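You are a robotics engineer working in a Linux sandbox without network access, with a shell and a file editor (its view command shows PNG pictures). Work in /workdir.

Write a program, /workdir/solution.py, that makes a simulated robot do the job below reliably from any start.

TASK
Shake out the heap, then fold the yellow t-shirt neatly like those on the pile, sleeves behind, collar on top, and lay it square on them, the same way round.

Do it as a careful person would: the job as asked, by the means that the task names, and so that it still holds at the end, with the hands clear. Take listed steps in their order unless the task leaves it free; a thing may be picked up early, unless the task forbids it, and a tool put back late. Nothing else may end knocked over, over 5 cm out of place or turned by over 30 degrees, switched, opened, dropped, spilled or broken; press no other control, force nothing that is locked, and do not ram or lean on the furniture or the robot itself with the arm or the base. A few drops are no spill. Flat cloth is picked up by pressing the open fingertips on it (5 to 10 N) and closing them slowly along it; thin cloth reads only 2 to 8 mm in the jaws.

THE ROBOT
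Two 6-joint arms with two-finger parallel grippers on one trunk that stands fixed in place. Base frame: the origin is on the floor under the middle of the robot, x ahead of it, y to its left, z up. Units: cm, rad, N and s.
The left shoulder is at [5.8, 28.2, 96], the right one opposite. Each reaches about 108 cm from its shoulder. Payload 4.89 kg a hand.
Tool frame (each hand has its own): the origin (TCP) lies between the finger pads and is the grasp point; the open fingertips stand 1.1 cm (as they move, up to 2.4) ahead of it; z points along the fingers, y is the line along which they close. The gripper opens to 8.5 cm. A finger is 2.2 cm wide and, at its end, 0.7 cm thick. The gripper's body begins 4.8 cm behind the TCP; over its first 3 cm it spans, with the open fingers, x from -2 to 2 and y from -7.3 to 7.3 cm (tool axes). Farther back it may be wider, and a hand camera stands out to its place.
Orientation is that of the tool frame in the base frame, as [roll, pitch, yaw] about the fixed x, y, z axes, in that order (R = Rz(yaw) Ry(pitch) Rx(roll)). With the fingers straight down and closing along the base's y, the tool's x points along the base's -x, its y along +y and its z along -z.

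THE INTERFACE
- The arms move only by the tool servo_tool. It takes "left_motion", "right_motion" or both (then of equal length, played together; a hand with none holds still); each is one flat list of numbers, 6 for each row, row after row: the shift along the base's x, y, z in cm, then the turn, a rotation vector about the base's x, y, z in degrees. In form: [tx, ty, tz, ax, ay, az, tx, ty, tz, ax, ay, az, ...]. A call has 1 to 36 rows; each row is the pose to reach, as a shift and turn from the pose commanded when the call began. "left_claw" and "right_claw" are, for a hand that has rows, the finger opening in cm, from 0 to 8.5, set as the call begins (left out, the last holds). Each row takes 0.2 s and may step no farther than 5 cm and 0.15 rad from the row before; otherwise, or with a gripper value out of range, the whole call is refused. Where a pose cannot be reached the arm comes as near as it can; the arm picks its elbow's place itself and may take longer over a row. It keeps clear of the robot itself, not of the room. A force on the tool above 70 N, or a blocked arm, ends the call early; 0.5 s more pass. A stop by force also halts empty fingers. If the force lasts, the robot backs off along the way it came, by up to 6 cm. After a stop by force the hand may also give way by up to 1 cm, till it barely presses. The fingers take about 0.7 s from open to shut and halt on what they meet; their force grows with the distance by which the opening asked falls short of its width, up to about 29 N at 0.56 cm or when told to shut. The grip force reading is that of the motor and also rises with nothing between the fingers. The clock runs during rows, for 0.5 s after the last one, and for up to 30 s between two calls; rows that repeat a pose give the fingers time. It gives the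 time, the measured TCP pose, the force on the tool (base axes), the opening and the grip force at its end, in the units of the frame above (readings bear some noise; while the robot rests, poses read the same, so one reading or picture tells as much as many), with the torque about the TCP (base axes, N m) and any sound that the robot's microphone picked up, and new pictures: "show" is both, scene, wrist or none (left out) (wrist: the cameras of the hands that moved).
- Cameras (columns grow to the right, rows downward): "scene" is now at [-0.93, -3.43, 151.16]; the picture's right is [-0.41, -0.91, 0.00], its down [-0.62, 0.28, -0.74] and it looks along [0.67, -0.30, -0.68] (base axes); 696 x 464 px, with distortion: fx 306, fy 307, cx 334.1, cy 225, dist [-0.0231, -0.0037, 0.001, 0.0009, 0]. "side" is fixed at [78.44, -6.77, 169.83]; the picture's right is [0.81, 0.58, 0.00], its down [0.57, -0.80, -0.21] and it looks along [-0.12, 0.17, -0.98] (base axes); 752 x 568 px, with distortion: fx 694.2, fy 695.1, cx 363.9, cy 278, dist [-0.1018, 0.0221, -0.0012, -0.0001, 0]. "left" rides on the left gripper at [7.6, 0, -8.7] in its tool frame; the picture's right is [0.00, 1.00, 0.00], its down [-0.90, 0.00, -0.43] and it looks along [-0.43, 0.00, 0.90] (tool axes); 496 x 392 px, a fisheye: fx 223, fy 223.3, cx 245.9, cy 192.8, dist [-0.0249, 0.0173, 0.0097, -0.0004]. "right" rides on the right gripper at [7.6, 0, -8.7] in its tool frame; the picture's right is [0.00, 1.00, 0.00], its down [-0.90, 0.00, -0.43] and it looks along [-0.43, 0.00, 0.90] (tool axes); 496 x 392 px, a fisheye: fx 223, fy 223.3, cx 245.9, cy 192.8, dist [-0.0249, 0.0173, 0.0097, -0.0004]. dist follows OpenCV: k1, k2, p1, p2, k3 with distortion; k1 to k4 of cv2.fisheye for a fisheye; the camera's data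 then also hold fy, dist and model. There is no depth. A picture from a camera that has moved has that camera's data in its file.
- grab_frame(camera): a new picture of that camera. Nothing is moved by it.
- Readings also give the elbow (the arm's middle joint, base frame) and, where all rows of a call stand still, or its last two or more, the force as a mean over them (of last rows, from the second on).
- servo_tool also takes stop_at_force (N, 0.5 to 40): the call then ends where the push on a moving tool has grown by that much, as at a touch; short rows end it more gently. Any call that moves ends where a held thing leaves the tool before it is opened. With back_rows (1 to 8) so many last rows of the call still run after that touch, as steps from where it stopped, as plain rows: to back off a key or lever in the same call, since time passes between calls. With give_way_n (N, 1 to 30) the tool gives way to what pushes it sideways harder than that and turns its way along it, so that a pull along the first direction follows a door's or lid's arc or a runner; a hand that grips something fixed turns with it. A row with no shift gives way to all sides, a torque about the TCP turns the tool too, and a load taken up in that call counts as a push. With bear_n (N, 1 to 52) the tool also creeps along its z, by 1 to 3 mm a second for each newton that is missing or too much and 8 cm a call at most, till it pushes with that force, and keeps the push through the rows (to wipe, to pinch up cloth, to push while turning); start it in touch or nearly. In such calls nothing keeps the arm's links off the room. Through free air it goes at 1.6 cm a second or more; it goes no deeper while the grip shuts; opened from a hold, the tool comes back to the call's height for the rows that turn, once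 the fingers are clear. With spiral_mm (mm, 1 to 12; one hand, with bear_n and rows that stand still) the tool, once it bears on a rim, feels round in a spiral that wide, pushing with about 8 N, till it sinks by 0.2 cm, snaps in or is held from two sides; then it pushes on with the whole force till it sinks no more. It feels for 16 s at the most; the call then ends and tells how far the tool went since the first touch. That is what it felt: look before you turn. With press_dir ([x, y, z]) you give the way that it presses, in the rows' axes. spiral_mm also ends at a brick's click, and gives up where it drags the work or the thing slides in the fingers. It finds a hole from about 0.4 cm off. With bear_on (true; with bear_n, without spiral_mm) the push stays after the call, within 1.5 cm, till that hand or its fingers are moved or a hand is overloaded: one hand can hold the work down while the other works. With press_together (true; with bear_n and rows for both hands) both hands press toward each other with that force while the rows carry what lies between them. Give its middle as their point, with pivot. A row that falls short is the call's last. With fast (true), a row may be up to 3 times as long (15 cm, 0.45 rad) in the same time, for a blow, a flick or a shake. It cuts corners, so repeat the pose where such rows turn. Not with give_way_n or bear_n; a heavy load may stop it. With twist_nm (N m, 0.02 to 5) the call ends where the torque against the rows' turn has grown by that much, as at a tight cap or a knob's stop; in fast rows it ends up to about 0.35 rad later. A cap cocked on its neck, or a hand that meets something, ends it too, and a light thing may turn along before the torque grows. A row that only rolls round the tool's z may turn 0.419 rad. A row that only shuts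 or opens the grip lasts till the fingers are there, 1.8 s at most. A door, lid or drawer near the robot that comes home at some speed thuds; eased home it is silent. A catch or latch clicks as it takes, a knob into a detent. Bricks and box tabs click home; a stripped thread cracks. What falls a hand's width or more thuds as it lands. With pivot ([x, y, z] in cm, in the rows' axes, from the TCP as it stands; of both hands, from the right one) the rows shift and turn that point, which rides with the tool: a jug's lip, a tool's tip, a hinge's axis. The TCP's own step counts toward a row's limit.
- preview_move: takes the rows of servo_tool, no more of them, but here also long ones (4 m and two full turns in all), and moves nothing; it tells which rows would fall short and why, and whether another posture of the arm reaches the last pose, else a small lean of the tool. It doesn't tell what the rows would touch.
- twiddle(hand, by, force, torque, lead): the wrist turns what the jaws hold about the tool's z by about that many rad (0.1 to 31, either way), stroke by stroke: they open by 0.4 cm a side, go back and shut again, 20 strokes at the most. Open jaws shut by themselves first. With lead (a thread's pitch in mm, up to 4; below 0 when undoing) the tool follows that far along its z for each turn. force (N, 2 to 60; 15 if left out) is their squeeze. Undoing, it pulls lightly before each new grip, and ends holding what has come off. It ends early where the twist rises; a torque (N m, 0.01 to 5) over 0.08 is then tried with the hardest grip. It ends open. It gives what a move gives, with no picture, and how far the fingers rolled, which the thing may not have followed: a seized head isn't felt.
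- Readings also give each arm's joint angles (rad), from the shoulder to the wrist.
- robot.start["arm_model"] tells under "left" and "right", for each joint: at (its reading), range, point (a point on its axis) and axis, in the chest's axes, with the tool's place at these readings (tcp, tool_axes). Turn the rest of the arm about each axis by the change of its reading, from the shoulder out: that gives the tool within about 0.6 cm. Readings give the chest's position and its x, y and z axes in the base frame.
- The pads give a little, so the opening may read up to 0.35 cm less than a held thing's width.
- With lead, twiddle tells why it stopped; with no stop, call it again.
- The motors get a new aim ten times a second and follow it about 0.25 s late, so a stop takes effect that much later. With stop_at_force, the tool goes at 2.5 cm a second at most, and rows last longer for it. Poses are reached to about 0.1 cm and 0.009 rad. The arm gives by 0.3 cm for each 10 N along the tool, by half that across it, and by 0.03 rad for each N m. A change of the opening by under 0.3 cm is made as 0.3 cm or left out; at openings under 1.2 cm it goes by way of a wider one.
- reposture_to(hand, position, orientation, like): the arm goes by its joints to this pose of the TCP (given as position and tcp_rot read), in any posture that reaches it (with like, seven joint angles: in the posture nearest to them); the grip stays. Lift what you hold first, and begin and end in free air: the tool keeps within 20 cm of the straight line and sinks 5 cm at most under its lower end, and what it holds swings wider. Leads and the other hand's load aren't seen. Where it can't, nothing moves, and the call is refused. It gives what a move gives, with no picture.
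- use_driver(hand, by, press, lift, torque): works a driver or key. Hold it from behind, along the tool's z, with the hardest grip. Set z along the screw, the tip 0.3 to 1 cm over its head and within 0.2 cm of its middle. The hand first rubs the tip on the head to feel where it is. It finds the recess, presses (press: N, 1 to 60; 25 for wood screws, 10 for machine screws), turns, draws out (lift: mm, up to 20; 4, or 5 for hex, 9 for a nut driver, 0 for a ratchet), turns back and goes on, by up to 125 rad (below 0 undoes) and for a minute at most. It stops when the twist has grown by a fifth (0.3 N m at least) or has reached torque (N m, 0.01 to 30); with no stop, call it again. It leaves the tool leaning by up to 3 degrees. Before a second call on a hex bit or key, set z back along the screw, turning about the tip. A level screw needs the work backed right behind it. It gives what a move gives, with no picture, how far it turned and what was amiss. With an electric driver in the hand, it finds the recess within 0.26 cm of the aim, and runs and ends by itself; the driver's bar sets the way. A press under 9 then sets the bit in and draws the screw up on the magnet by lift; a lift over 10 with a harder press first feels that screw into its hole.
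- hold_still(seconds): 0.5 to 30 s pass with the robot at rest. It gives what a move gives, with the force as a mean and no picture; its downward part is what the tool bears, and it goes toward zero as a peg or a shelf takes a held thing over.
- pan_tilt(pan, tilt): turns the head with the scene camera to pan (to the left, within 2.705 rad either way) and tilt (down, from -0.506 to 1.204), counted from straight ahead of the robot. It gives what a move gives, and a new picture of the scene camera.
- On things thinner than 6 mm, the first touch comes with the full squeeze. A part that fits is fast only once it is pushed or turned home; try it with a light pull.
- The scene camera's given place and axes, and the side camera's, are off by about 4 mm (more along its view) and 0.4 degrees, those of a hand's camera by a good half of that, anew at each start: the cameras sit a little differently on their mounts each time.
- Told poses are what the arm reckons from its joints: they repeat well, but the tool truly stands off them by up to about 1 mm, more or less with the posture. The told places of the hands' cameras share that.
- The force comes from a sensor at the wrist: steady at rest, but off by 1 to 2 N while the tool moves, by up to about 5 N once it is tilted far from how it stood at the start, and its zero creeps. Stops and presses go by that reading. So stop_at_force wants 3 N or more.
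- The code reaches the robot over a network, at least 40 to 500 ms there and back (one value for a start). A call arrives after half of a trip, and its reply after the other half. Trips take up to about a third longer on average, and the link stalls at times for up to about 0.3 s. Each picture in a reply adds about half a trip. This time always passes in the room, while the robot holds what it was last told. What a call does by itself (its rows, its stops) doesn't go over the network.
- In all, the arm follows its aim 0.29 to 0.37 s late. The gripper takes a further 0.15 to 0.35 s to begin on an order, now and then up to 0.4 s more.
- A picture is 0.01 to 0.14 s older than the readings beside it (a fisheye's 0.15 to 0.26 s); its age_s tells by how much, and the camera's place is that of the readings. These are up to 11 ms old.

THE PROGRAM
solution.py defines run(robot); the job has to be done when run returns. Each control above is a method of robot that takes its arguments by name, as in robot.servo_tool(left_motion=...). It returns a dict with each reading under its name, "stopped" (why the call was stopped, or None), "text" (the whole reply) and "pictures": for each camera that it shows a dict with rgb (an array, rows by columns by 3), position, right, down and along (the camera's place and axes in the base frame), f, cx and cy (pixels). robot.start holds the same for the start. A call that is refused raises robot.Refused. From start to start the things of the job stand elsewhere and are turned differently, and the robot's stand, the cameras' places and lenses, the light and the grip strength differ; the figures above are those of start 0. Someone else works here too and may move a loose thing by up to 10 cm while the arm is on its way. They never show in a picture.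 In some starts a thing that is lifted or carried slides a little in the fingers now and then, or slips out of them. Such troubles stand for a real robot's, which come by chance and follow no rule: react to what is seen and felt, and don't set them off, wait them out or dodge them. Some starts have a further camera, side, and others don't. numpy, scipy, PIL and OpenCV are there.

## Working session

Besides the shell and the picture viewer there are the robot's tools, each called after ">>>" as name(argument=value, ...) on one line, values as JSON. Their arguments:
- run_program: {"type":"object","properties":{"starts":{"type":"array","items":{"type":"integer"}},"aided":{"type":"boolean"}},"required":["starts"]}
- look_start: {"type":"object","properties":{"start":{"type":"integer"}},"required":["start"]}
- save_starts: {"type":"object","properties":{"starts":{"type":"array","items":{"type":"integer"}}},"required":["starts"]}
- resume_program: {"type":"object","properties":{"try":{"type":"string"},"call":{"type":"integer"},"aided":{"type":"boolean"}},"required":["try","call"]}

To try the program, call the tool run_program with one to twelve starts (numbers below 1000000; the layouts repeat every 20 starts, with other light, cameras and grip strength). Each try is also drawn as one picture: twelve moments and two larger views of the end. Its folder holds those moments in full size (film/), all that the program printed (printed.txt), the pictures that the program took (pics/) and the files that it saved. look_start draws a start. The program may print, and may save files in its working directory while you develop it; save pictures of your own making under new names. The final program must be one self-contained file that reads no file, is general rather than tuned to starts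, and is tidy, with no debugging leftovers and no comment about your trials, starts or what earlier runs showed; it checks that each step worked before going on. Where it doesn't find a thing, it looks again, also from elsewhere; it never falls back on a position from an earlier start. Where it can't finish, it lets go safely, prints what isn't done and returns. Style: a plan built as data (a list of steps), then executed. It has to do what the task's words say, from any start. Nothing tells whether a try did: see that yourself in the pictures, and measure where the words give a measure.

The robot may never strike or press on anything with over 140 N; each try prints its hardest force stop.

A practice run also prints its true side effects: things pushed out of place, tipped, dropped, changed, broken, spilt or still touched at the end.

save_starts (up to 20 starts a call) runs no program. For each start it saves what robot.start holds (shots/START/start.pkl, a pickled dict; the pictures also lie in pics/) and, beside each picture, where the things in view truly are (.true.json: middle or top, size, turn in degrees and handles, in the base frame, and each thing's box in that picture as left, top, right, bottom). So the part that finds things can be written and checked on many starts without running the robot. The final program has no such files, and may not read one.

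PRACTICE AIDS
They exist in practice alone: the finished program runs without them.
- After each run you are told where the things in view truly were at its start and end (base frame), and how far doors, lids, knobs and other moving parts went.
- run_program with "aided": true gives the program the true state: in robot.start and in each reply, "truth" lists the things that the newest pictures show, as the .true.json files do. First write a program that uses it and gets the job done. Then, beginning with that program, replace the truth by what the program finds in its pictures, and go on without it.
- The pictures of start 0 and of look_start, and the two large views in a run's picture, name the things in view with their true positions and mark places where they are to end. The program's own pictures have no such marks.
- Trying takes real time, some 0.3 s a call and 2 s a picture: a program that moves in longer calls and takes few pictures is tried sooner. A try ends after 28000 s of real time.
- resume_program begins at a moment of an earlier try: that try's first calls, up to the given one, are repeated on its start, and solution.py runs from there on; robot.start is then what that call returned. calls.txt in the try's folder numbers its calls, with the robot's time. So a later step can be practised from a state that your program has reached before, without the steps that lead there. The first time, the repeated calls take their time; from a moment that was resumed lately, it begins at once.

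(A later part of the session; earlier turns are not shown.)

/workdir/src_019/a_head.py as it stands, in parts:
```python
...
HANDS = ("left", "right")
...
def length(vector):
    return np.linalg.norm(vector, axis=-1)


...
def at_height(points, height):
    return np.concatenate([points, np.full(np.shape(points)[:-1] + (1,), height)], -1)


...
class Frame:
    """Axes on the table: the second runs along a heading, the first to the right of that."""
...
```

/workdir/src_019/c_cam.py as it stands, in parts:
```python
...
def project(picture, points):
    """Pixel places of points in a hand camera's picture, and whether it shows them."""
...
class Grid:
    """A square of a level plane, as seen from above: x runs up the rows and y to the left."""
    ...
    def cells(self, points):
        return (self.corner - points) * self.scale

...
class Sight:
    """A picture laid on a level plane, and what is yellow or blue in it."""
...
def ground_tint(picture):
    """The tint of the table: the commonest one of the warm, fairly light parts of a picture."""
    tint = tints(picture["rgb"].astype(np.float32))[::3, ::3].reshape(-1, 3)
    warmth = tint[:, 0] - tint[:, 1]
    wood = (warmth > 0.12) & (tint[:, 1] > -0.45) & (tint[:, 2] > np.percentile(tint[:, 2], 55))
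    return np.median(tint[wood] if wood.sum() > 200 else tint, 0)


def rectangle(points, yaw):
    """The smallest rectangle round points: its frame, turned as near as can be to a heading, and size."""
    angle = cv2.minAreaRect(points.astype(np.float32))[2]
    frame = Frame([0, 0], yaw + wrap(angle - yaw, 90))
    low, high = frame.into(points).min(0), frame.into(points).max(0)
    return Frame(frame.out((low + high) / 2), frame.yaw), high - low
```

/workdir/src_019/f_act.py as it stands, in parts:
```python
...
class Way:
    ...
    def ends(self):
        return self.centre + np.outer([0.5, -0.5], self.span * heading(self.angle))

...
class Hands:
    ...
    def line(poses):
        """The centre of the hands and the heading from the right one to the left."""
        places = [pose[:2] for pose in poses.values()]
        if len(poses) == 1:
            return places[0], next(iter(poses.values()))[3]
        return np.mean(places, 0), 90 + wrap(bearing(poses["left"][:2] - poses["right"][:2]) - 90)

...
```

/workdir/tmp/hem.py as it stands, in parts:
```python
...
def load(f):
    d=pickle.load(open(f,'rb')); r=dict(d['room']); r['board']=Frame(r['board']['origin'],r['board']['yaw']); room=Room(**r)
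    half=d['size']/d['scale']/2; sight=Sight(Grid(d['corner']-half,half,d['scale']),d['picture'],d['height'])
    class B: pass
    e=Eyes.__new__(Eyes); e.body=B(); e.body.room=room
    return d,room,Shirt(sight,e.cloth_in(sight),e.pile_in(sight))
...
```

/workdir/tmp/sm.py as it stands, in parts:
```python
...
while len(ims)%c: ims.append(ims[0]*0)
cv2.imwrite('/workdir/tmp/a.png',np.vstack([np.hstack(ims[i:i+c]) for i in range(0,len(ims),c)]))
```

View /workdir/runs/019_start1000/film.png

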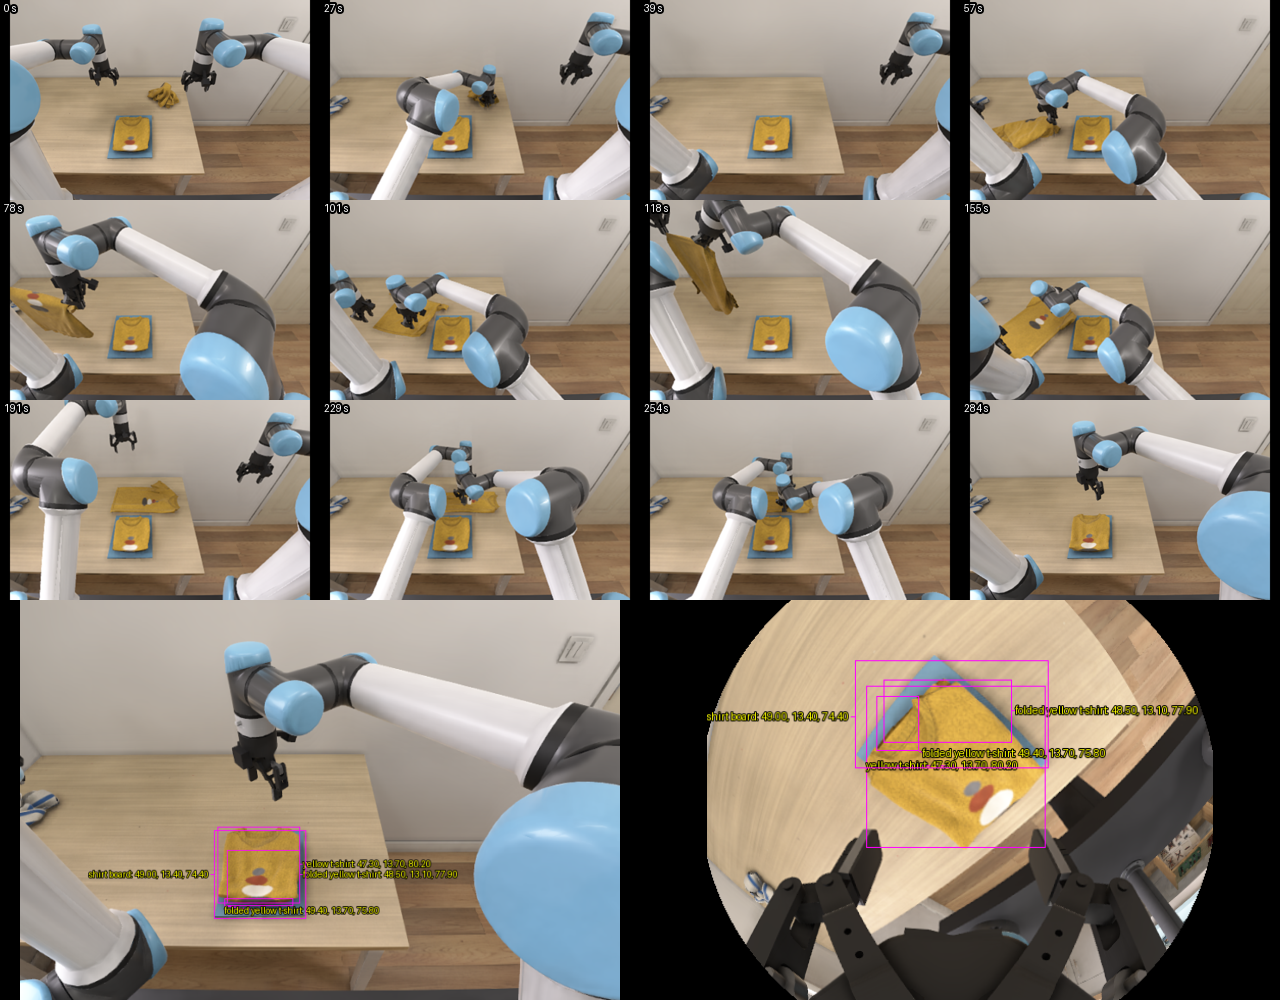

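```bash
cd /workdir; cat runs/019_start1000/pics/058_left.json; ls runs/019_start1000/pics | tail -20; tail -5 runs/019_start1000/calls.txt; head -3 runs/019_start1000/calls.txt; cat tmp/fin.py | head -60
```

```text
{"position": [54.92, 45.57, 127.36], "right": [-0.8214, 0.5703, 0.0019], "down": [0.5141, 0.7391, 0.4352], "along": [0.2467, 0.3585, -0.9004], "f": 223.0, "cx": 245.9, "cy": 192.8, "fy": 223.3, "dist": [-0.0249, 0.0173, 0.0097, -0.0004], "model": "fisheye", "age_s": 0.213}085_left.json
085_left.png
085_right.json
085_right.png
086_left.json
086_left.png
086_right.json
086_right.png
087_left.json
087_left.png
087_right.json
087_right.png
106_left.json
106_left.png
106_right.json
106_right.png
107_left.json
107_left.png
107_right.json
107_right.png
75 268.1 s servo_tool
76 270.6 s servo_tool
77 272.1 s servo_tool
78 277.8 s servo_tool
79 283.1 s servo_tool
1 3.0 s servo_tool
2 6.8 s servo_tool
3 11.3 s servo_tool
# final truth relative to the pile's top shirt
import sys,glob,numpy as np,json,pickle
for f in sorted(sum([glob.glob(f'/workdir/runs/{p}_*/log.txt') for p in sys.argv[1:]],[])):
    L=open(f).read().split('\n'); k=int(f.split('start')[1].split('/')[0])
    T0=pickle.load(open(f'/workdir/shots/{k%20}/start.pkl','rb'))
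    tj=json.load(open(glob.glob(f'/workdir/shots/{k%20}/**/*scene*.true.json',recursive=True)[0])); tj=tj if isinstance(tj,list) else tj.get('things',tj)
    P=max([t for t in tj if t['name'].startswith('folded')],key=lambda t:t.get('middle',t.get('centre'))[2])
    c=np.array(P.get('middle',P.get('centre'))[:2]); a=np.radians([v for kk,v in P.items() if 'turn' in kk or 'yaw' in kk][0]); R=np.array([[np.cos(a),np.sin(a)],[-np.sin(a),np.cos(a)]])
    for l in L:
        if l.startswith('TRUE'):
            T=eval(l[5:]); q=lambda p:((np.array(p)[...,:2]-c)@R.T).round(1)
            C=q(T['corners']); e=np.linalg.norm(np.diff(np.array(T['corners'])[:3,:2],axis=0),axis=1).round(1)
            print(f.split('/')[3],'size',sorted(e.tolist()),'corners',C.tolist(),'neck',q(T['neck']).tolist(),'hem',q(T['own_corners'])[:2].tolist(),'top',T['top_z'])
```

```bash
cd /workdir; cat > tmp/un.py <<'EOF'
# helpers for unaided runs
import sys,glob,json,os,numpy as np,cv2
exec(''.join(open(f).read() for f in sorted(glob.glob('/workdir/src/*.py'))))
def pics(run):
    out=[]
    for f in sorted(glob.glob(f'/workdir/runs/{run}/pics/*_*.json')):
        n,cam=os.path.basename(f)[:-5].split('_')
        if cam not in HANDS: continue
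        p=json.load(open(f)); p={k:(np.array(v) if isinstance(v,list) else v) for k,v in p.items()}
        p['rgb']=cv2.imread(f[:-5]+'.png')[...,::-1].copy(); p['opening']=8.5; p['ground']=ground_tint(p); p['n']=int(n); p['cam']=cam
        out.append(p)
    return out
def pile_truth(k):
    tj=json.load(open(glob.glob(f'/workdir/shots/{k%20}/**/*scene*.true.json',recursive=True)[0])); tj=tj if isinstance(tj,list) else tj.get('things',tj)
    P=max([t for t in tj if t['name'].startswith('folded')],key=lambda t:t.get('middle',t.get('centre'))[2])
    return Frame(P.get('middle',P.get('centre'))[:2],[v for kk,v in P.items() if 'turn' in kk or 'yaw' in kk][0]+90)
def px(g,P): return tuple(int(round(v)) for v in g.cells(np.asarray(P,float))[::-1])
def tile(ims,cols):
    h,w=ims[0].shape[:2]; ims=ims+[np.zeros_like(ims[0])]*(-len(ims)%cols)
    return np.vstack([np.hstack(ims[i:i+cols]) for i in range(0,len(ims),cols)])
EOF
cat > tmp/ends.py <<'EOF'
exec(open('/workdir/tmp/un.py').read())
ims=[]
for run in sorted(sum([[os.path.basename(d) for d in glob.glob(f'/workdir/runs/{p}*')] for p in sys.argv[1:]],[])):
    if 'Done' not in open(f'/workdir/runs/{run}/printed.txt').read(): continue
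    k=int(run.split('start')[1]); F=pile_truth(k); P=pics(run)
    ns=sorted({p['n'] for p in P})[-2:]
    last=[min([p for p in P if p['n']==n],key=lambda p:length(p['position'][:2]-F.origin)) for n in ns]
    S=11; u,v=np.meshgrid(np.arange(-17,17,1/S),np.arange(18,-18,-1/S)); pts=F.out(np.dstack([u,v]))
    views=[]
    for p in last:
        pix,seen=project(p,at_height(pts,80.3)); pix=pix.astype(np.float32)
        views.append((cv2.remap(p['rgb'],pix[...,0],pix[...,1],cv2.INTER_CUBIC),length(pts-p['position'][:2])+1e3*~seen))
    im=np.where((views[0][1]<views[1][1])[...,None],views[0][0],views[1][0])[...,::-1].copy()
    for d,c in ((0,(0,140,0)),(2.5,(0,0,255))):
        cv2.rectangle(im,(int((17-10.75-d)*S),int((18-12.2-d)*S)),(int((17+10.75+d)*S),int((18+12.2+d)*S)),c,1)
    cv2.putText(im,str(k),(3,14),0,.5,(255,255,255),1); ims.append(im)
cv2.imwrite('/workdir/tmp/ends.png',tile(ims,4 if len(ims)>9 else 3))
EOF
python3 tmp/ends.py 019
```

```text
(no output)
```

View /workdir/tmp/ends.png

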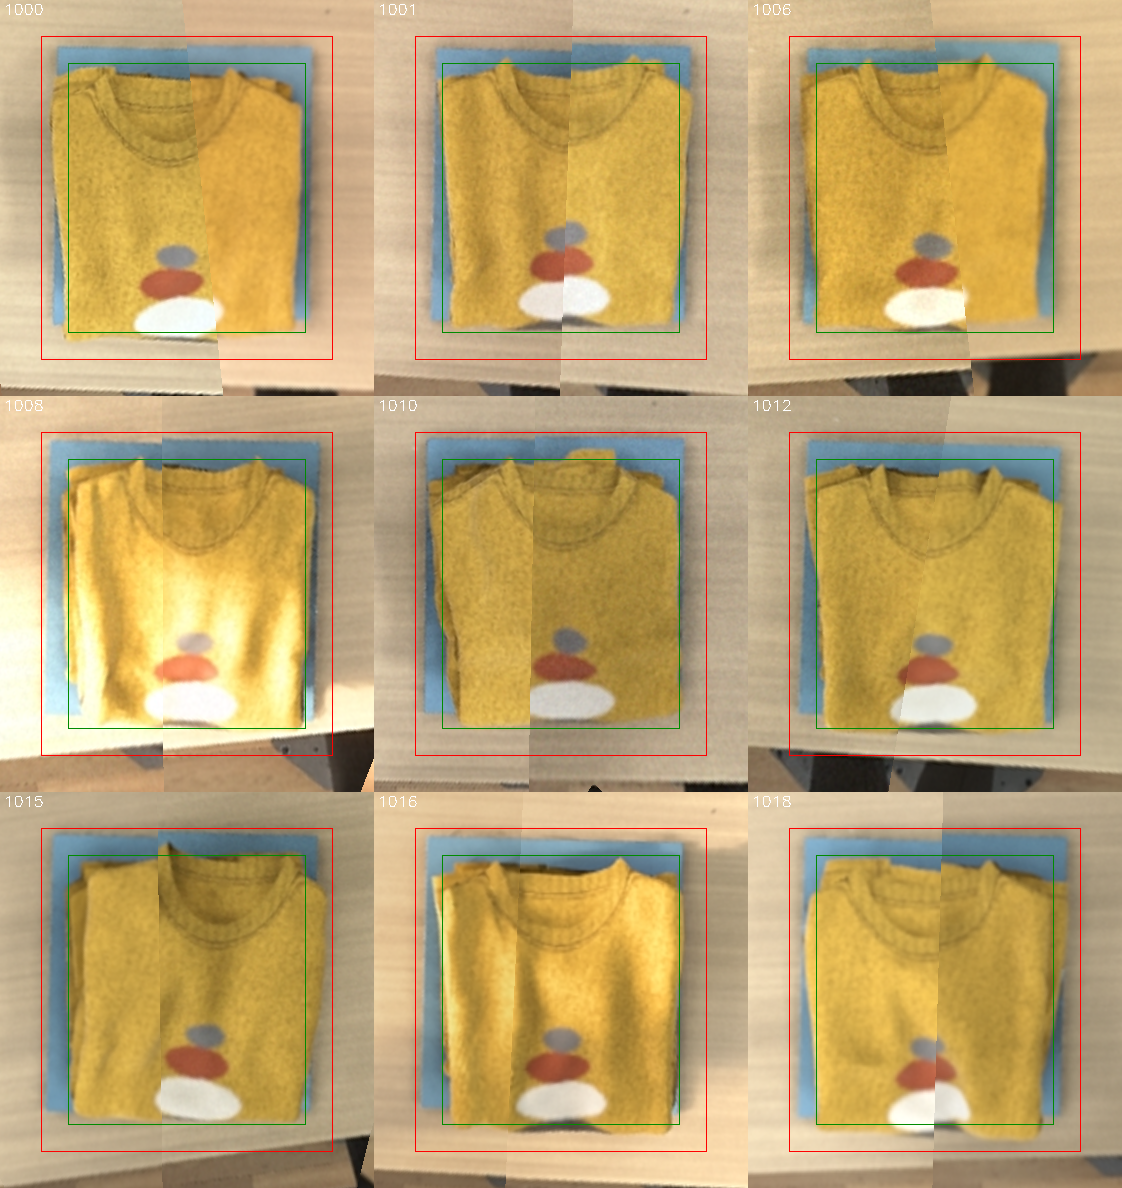

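```bash
cd /workdir; cat > tmp/looks.py <<'EOF'
exec(open('/workdir/tmp/un.py').read())
run=sys.argv[1]; lo,hi=(int(sys.argv[2]),int(sys.argv[3])) if len(sys.argv)>3 else (4,9999)
k=int(run.split('start')[1]); F=pile_truth(k); P=pics(run); ims=[]
for n in sorted({p['n'] for p in P}):
    if not lo<=n<=hi: continue
    ps=[p for p in P if p['n']==n]
    low=[p for p in ps if p['position'][2]<103]
    if low:
        continue
    def score(p):
        s=Sight(Grid(p['position'][:2]+0,50,1),p,74.9); m=s.yellow&(length(s.grid.points-F.origin)>20)
        return (m.sum()/(1+length(s.grid.points[m].mean(0)-p['position'][:2])/20),s.grid.points[m].mean(0)) if m.any() else (0,p['position'][:2])
    p=max(ps,key=lambda p:score(p)[0]); g=Grid(score(p)[1],42,3.5); s=Sight(g,p,74.9)
    im=s.image.clip(0,255).astype(np.uint8)[...,::-1].copy(); im[~s.seen]//=2
    nxt=[q for q in P if q['n']==min([q['n'] for q in P if q['n']>n],default=-1) and q['position'][2]<103]
    for q in nxt:
        x=-(0.43*q['along']+0.9*q['down']); z=0.9*q['along']-0.43*q['down']; tcp=q['position']-7.6*x+8.7*z
        cv2.line(im,px(g,tcp[:2]+1.6*z[:2]-2*q['right'][:2]),px(g,tcp[:2]+1.6*z[:2]+2*q['right'][:2]),(255,0,0) if q['cam']=='left' else (0,0,255),2)
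    cv2.putText(im,f"{n} {p['cam']} {g.corner[0]-42:.0f},{g.corner[1]-42:.0f}",(3,14),0,.45,(255,255,255),1); ims.append(im)
cv2.imwrite('/workdir/tmp/looks.png',tile(ims,5 if len(ims)>12 else 4)); print(len(ims))
EOF
python3 tmp/looks.py 019_start1002; cat runs/019_start1002/calls.txt | awk '{printf "%s:%s ",$1,$2}'
```

```text
8
1:3.2 2:7.4 3:12.1 4:18.3 5:20.6 6:23.4 7:30.5 8:37.0 9:40.4 10:43.0 11:48.3 12:50.2 13:51.8 14:54.6 15:62.0 16:64.2 17:65.8 18:73.0 19:77.6 20:81.7 21:85.3 22:87.7 23:92.1 24:94.0 25:95.5 26:100.3 27:107.3 28:109.6 29:111.1 30:118.2 31:120.6 32:122.2 33:127.5 34:134.3 35:136.6 36:138.2 37:142.2 38:144.5 39:146.2 40:151.0 41:158.0 42:160.3 43:161.9 44:169.1 45:171.5 46:173.2 47:178.0 48:184.9 49:187.3 50:189.0 51:196.1 52:198.5 53:200.1 54:205.1 55:210.3 56:212.6 57:214.1 58:217.3 59:219.8 60:221.5 61:225.3 62:232.3 63:234.6 64:236.2 65:239.6 66:242.1 67:243.6 
```

View /workdir/tmp/looks.png

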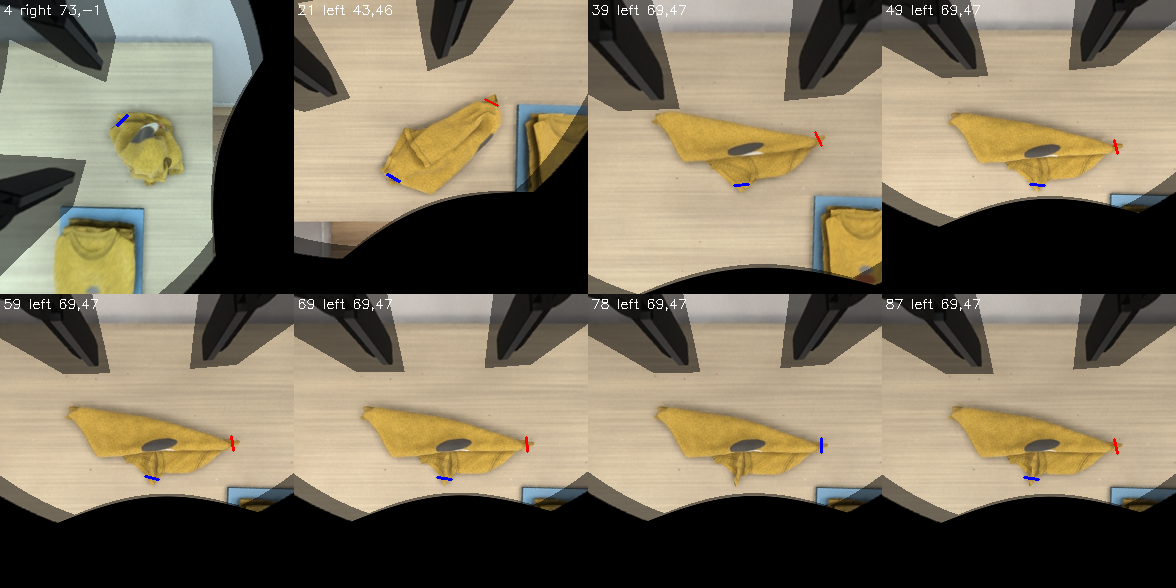

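View /workdir/runs/019_start1002/film.png

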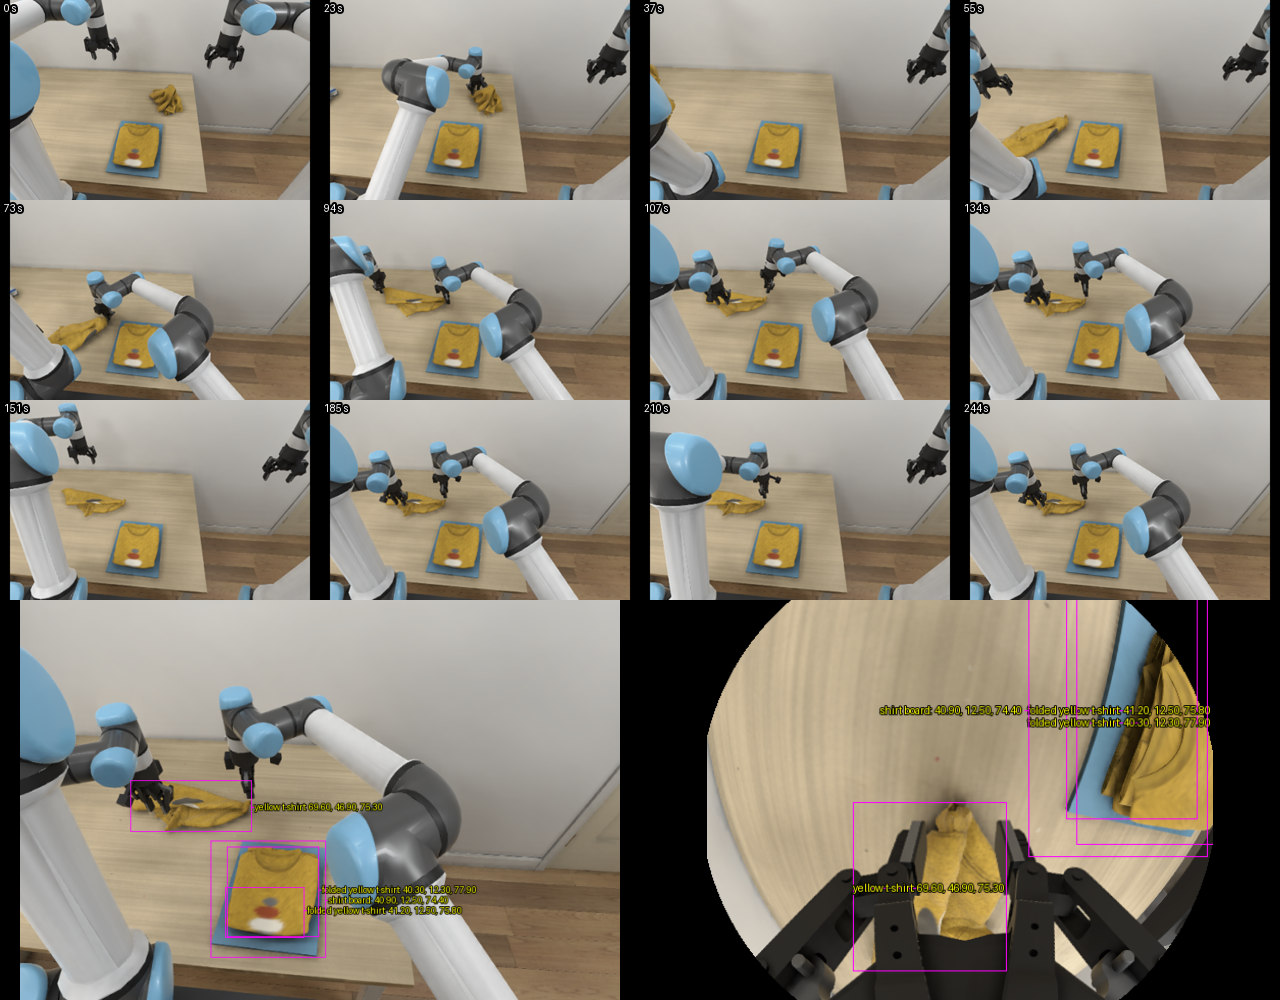

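```bash
cd /workdir; python3 - <<'EOF'
exec(open('/workdir/tmp/un.py').read())
P=[p for p in pics('019_start1002') if p['position'][2]<103 and p['n']>30]
ims=[]
for p in P:
    im=cv2.resize(p['rgb'][150:330,158:338,::-1],None,fx=1.7,fy=1.7,interpolation=cv2.INTER_CUBIC); cv2.putText(im,f"{p['n']} {p['cam']} z{p['position'][2]:.1f}",(3,14),0,.5,(255,255,255),1); ims.append(im)
cv2.imwrite('tmp/a.png',tile(ims,4))
EOF
head -30 runs/018_start900/log.txt | cut -c1-260; cat devx.py
```

```text
#1 servo 10 {'left_claw': 8.5, 'show': 'wrist'} c0.0 w6 t2.8  |l [48.4, -5.7, 121.0] (0, 0, 0) F[-0.2, 0.4, -0.5] w8.51 |r [57.8, -46.5, 108.0] (-4, 0, 0) F[-0.4, 0.8, -0.1] w8.51
      own [[81.1, 1.3, 74.2], [83.6, -6.2, 74.2], [71.6, -9.4, 74.1], [87.9, 0.0, 74.3]] neck [77.0, -16.5, 74.2] open 0.18 top 87.1
#2 servo 12 {'left_claw': 8.5, 'show': 'wrist'} c0.0 w11 t6.0  |l [62.5, 40.4, 121.0] (0, 0, 0) F[-0.2, -0.4, -0.1] w8.51 |r [60.5, -9.6, 121.0] (0, 0, 0) F[0.4, 0.0, 0.2] w8.51
      own [[81.1, 1.3, 74.2], [83.6, -6.2, 74.2], [71.6, -9.4, 74.1], [87.9, 0.0, 74.3]] neck [77.0, -16.5, 74.2] open 0.18 top 87.1
#3 servo 9 {'left_claw': 8.5, 'show': 'wrist'} c0.9 w18 t9.6  |l [48.5, 71.8, 108.0] (34, 0, 0) F[0.1, 0.0, -0.3] w8.51 |r [82.4, -7.2, 99.4] (24, 0, 0) F[-0.2, 0.6, 0.7] w8.51
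      own [[81.1, 1.3, 74.2], [83.6, -6.2, 74.2], [71.6, -9.4, 74.1], [87.9, 0.0, 74.3]] neck [77.0, -16.5, 74.2] open 0.18 top 87.1
LOOK 01_look area 301 print None yaw None size 0.0 skirt inf
STEP A pts [[72.3, -9.0]] marks [[0.0, 0.0]] pinch {'left': [72.0, -9.0, 76.0, 14.0, 0.0, 0.0]} centre [53. 36.] angle 10 span 0.0 drag None
#4 servo 21 {'left_claw': 4.0, 'show': 'wrist'} c0.9 w27 t15.4  |l [72.4, -9.1, 85.3] (13, 0, 0) F[-0.4, 0.3, 0.3] w4.03 |r [57.8, -46.5, 108.0] (-4, 0, 0) F[0.5, 0.5, -0.1] w4.03
      own [[81.1, 1.3, 74.2], [83.6, -6.2, 74.2], [71.6, -9.4, 74.1], [87.9, 0.0, 74.3]] neck [77.0, -16.5, 74.2] open 0.18 top 87.1
#5 servo 3 {} c0.0 w38 t16.8  |l [72.3, -9.0, 77.7] (13, 0, 0) F[-0.2, -0.1, 0.5] w4.03
#6 servo 8 {'bear_n': 7.3} c0.0 w80 t19.2  |l [72.3, -9.0, 76.5] (13, 0, 0) F[-1.2, 0.7, 7.8] w4.09
#7 servo 6 {'bear_n': 7.3, 'left_claw': 0.0} c0.0 w205 t25.9  |l [72.3, -8.8, 76.7] (13, 0, 0) F[0.7, -2.5, 7.8] w0.69
#8 servo 29 {} c0.0 w351 t32.6  |l [47.5, 64.0, 132.1] (10, 0, 0) F[-0.2, 0.4, -0.4] w0.59
#9 servo 11 {'fast': True} c0.0 w427 t35.7  |l [47.5, 64.0, 132.1] (10, 0, 0) F[-0.3, 0.0, -0.8] w0.59
#10 servo 7 {} c0.0 w464 t37.9  |l [44.2, 82.8, 127.6] (10, 0, 0) F[0.2, 0.0, -0.8] w0.59
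#11 servo 21 {} c0.0 w576 t42.8  |l [52.6, 35.5, 77.9] (9, 0, 0) F[-0.2, 0.7, 1.1] w0.59
#12 servo 1 {'left_claw': 4.0} c0.0 w600 t44.2  |l [52.6, 35.5, 77.9] (9, 0, 0) F[-0.3, -0.1, 0.2] w3.99
#13 servo 2 {} c0.0 w615 t45.3  |l [52.5, 35.5, 86.8] (9, 0, 0) F[-0.9, 0.6, -0.2] w3.99
#14 servo 8 {'left_claw': 8.5, 'show': 'wrist'} c0.1 w624 t47.7  |l [54.5, 59.7, 99.9] (19, 0, 0) F[0.0, -0.5, 0.1] w8.51 |r [57.8, -46.5, 108.0] (-4, 0, 0) F[-0.3, 0.1, 0.5] w8.51
      own [[48.6, 53.6, 74.7], [50.4, 45.6, 74.7], [52.2, 34.6, 76.0], [51.6, 77.9, 74.1]] neck [46.5, 56.3, 74.2] open 0.32 top 79.0
LOOK 02_look area 564 print None yaw None size 0.0 skirt inf
STEP B pts [[52.3, 77.1], [54.3, 33.4]] marks [[-25, 34], [25, 34]] pinch {'left': [52.0, 77.0, 77.0, 92.0, -0.0, 0.0], 'right': [54.0, 33.0, 77.0, 99.0, -0.0, 0.0]} centre [75. 46.] angle 82 span 50.0 drag None
#15 servo 20 {'left_claw': 4.0, 'show': 'wrist'} c0.5 w633 t53.0  |l [52.3, 77.1, 85.6] (92, 0, 0) F[0.1, -0.4, 0.3] w3.99 |r [54.2, 33.4, 85.7] (99, 0, 0) F[0.4, 0.5, 0.7] w4.03
      own [[48.6, 53.6, 74.7], [50.4, 45.6, 74.7], [52.2, 34.6, 76.0], [51.6, 77.9, 74.1]] neck [46.5, 56.3, 74.2] open 0.32 top 79.0
#16 servo 3 {} c0.0 w642 t54.4  |l [52.2, 77.1, 76.7] (92, 0, 0) F[-0.1, 0.3, 0.5] w3.99 |r [54.4, 33.4, 76.7] (99, 0, 0) F[0.6, -0.2, 1.0] w4.03
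#17 servo 2 {'bear_n': 7.5} c0.0 w657 t55.5  |l [52.2, 77.1, 76.3] (92, 0, 0) F[-0.1, 0.1, 2.4] w3.99 |r [54.4, 33.4, 76.5] (99, 0, 0) F[0.5, -0.7, 5.7] w4.03
#18 servo 6 {'bear_n': 7.5, 'left_claw': 0.0} c0.0 w773 t62.3  |l [52.5, 77.1, 76.5] (92, 0, 0) F[-1.9, 0.2, 7.2] w0.36 |r [54.6, 33.5, 76.7] (99, 0, 0) F[-1.7, -0.6, 7.3] w0.73
#19 servo 12 {} c0.0 w838 t65.5  |l [57.2, 69.9, 118.2] (81, 0, 0) F[0.1, 0.1, -0.5] w0.36 |r [51.5, 26.5, 118.1] (89, 6, 9) F[0.0, 0.5, -0.1] w0.69
#20 servo 13 {'stop_at_force': 3.5} c0.0 w905 t68.6 stopped in row 13 (left hand): the force on the tool changed by as muc |l [57.8, 74.2, 118.1] (81, 0, 0) F[-0.8, -2.4, -0.2] w0.36 |r [51.0, 22.2, 118.0] (88, 6, 9) F[0.1, 2.9, -0.6] w0.69 stopped in row 13 (
import time,os,json,pickle,sys,traceback
src=''.join(open('/workdir/src/'+f).read() for f in sorted(os.listdir('/workdir/src')) if f.endswith('.py'))
if os.path.basename(os.getcwd())[:1].isdigit(): open('core.py','w').write(src)
exec(compile(src,'core.py','exec'))
LAY=json.load(open('/workdir/layouts.json'))
def log(*a):
    with open('log.txt','a') as f: print(*a,file=f)
def start_no(): return int(''.join(c for c in os.getcwd().split('start')[-1].split('_')[0] if c.isdigit()))
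def yl(r):
    _,y,z=Rotation.from_euler('xyz',r).as_matrix().T; t=np.degrees(np.arccos(np.clip(-z[2],-1,1)))*unit(z[:2]); y=Rotation.from_rotvec([*across(t),0],degrees=True).apply(y)
    return int(wrap(bearing(y)-90)),int(t[0]),int(t[1])
class Spy:
    def __init__(s,robot):
        s._r=robot; s.start=robot.start if 'arm_model' in robot.start else {**robot.start,'arm_model':pickle.load(open(f'/workdir/shots/{start_no()%20}/start.pkl','rb'))['arm_model']}; s.Refused=robot.Refused; s.n=0; s.t0=time.time(); s.truth=robot.start.get('truth'); s.q=robot.start; s.c=time.process_time()
    def shirt(s):
        x=[t for t in s.truth or [] if t['name']=='yellow t-shirt']; return x[0] if x else None
    def __getattr__(s,name):
        def f(**kw):
            cpu=time.process_time()-s.c; r=getattr(s._r,name)(**kw); s.n+=1
            if 'left_position' in r: s.q=r
            if r.get('truth'): s.truth=r['truth']
            q=s.q; T=s.shirt()
            o={k:(round(v,1) if isinstance(v,float) else v) for k,v in kw.items() if 'motion' not in k and k not in('press_dir','right_claw')}
            log(f"#{s.n} {name[:5]} {max([len(v)//6 for k,v in kw.items() if 'motion' in k]+[0])} {o} c{cpu:.1f} w{time.time()-s.t0:.0f} t{q['t']} {(r['stopped'] or '')[:70]}",*[f"|{h[0]} {np.round(q[h+'_position'],1).tolist()} {yl(q[h+'_tcp_rot'])} F{q[h+'_ft_force']} w{q[h+'_width']}" for h in HANDS if h+'_motion' in kw],
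                *[l for l in r['text'].split('\n') if ':' not in l[:22] and not l.startswith(('left joints','right joints')) or 'short' in l][:2])
            if T and r.get('truth') and 'show' in kw: log('      own',T['own_corners'],'neck',T['neck'],'open',T['lies_open'],'top',T['top_z'])
            s.c=time.process_time()
            return r
        return f
def true_room(k):
    l=LAY[str(k%20)]; return Room(74.0,l['xb']-80,l['xb'],l['ye'],l['ye']+110,Frame([l['px'],l['py']],l['yaw']),np.array([24.,29]),79.0,np.zeros((0,2)))
```

View /workdir/tmp/a.png

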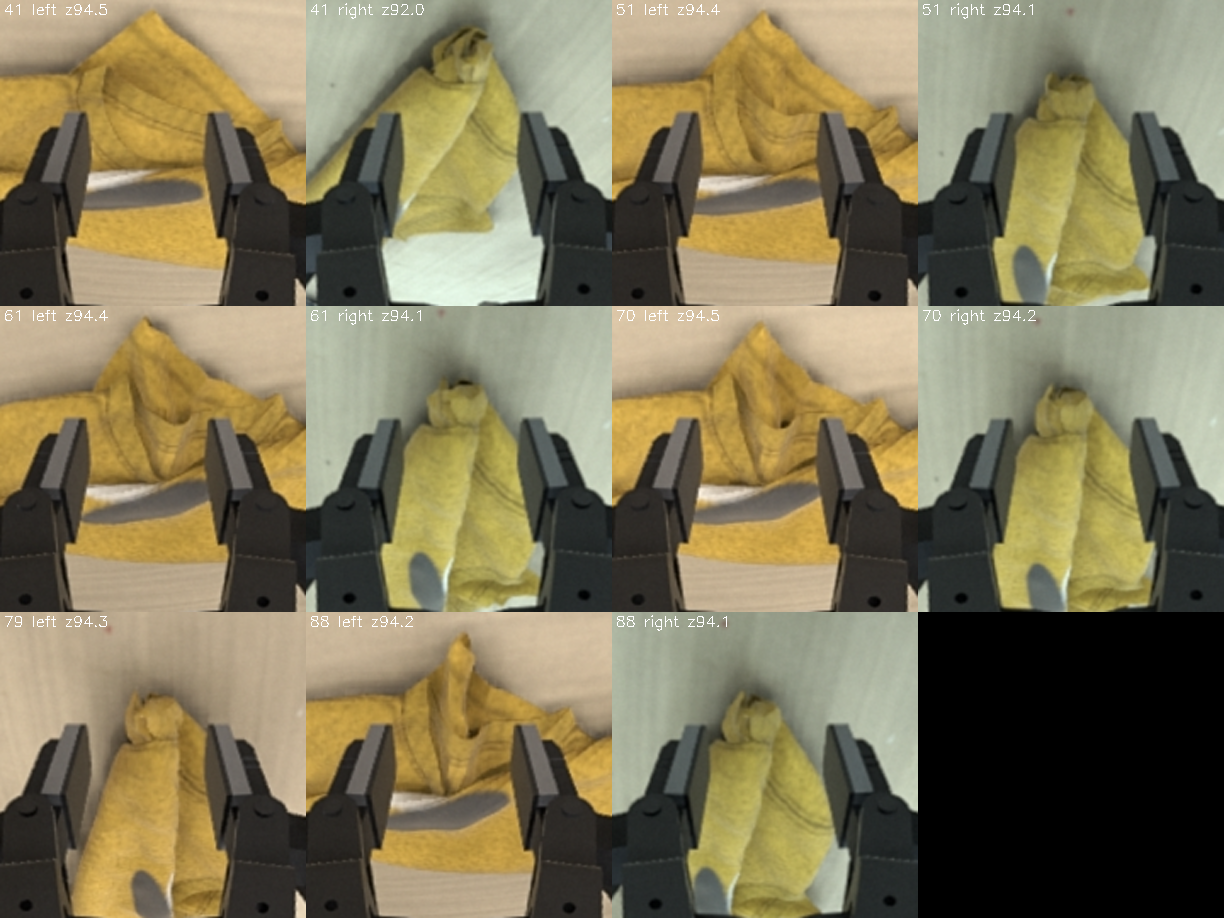

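```bash
cd /workdir; python3 - <<'EOF'
import glob,re,collections,numpy as np
W=collections.defaultdict(list)
for f in sorted(glob.glob('runs/01[0-8]_*/log.txt')):
    step='?'
    for l in open(f):
        if l.startswith('STEP'): step=l.split()[1]
        if "_claw': 0.0" in l or ("'bear_n'" in l and 'servo 6' in l):
            ws=[float(x) for x in re.findall(r'\] w([0-9.]+)',l)]
            for w in ws:
                W[step].append(w)
                if w>1.1 or w<0.15: print(f.split('/')[1],step,l.split()[0],ws)
for k,v in sorted(W.items()): print(k,len(v),np.percentile(v,[0,5,25,50,75,95,100]).round(2))
EOF
python3 - <<'EOF'
exec(open('/workdir/tmp/un.py').read())
ims=[]
for run in sorted(glob.glob('/workdir/runs/019_*')):
    run=os.path.basename(run)
    P=[p for p in pics(run) if p['position'][2]<103 and 15<p['n']<30 and p['cam']=='right']
    for p in P[:1]:
        im=cv2.resize(p['rgb'][150:330,158:338,::-1],None,fx=1.7,fy=1.7,interpolation=cv2.INTER_CUBIC); cv2.putText(im,f"{run[-4:]} {p['n']} {p['cam']}",(3,14),0,.5,(255,255,255),1); ims.append(im)
cv2.imwrite('/workdir/tmp/a.png',tile(ims,4))
EOF
```

```text
015_start400 B #68 [0.48, 0.08]
016_start513 A #45 [0.0]
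016_start513 A #55 [0.0]
016_start513 A #65 [0.0]
016_start513 A #75 [0.0]
016_start513 A #85 [0.0]
016_start513 A #95 [0.0]
? 18 [0.23 0.23 0.36 0.61 0.65 0.68 0.68]
A 58 [0.   0.   0.46 0.65 0.68 0.76 0.78]
B 246 [0.08 0.31 0.36 0.4  0.48 0.68 0.97]
C 160 [0.15 0.28 0.35 0.4  0.45 0.59 0.8 ]
D 106 [0.3  0.32 0.36 0.4  0.43 0.5  0.64]
E 76 [0.3  0.32 0.34 0.36 0.4  0.48 0.65]
F 116 [0.36 0.51 0.66 0.69 0.72 0.81 0.85]
```

View /workdir/tmp/a.png

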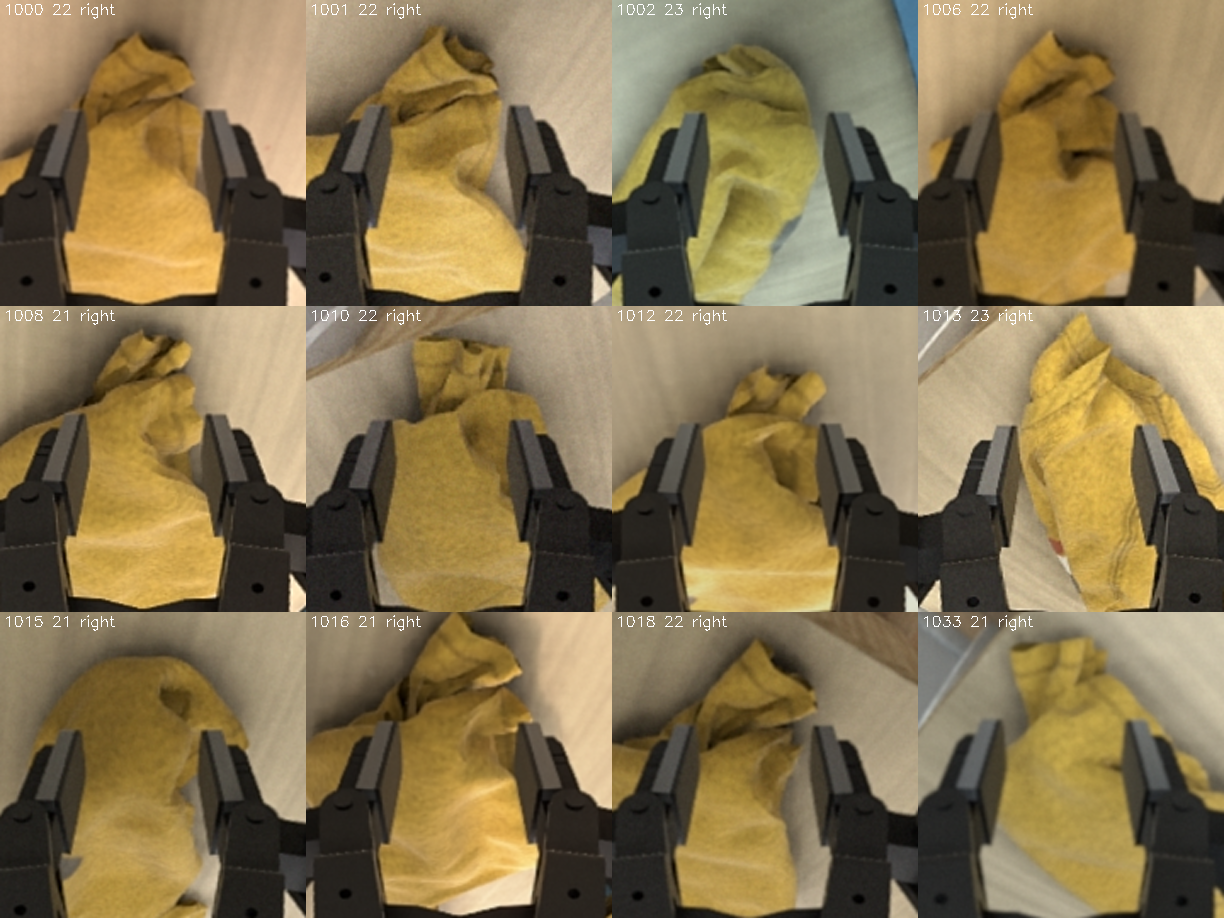

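```bash
cd /workdir; python3 tmp/looks.py 019_start1013; cp tmp/looks.png tmp/l1013.png; python3 tmp/looks.py 019_start1033; cp tmp/looks.png tmp/l1033.png
```

```text
29
38
```

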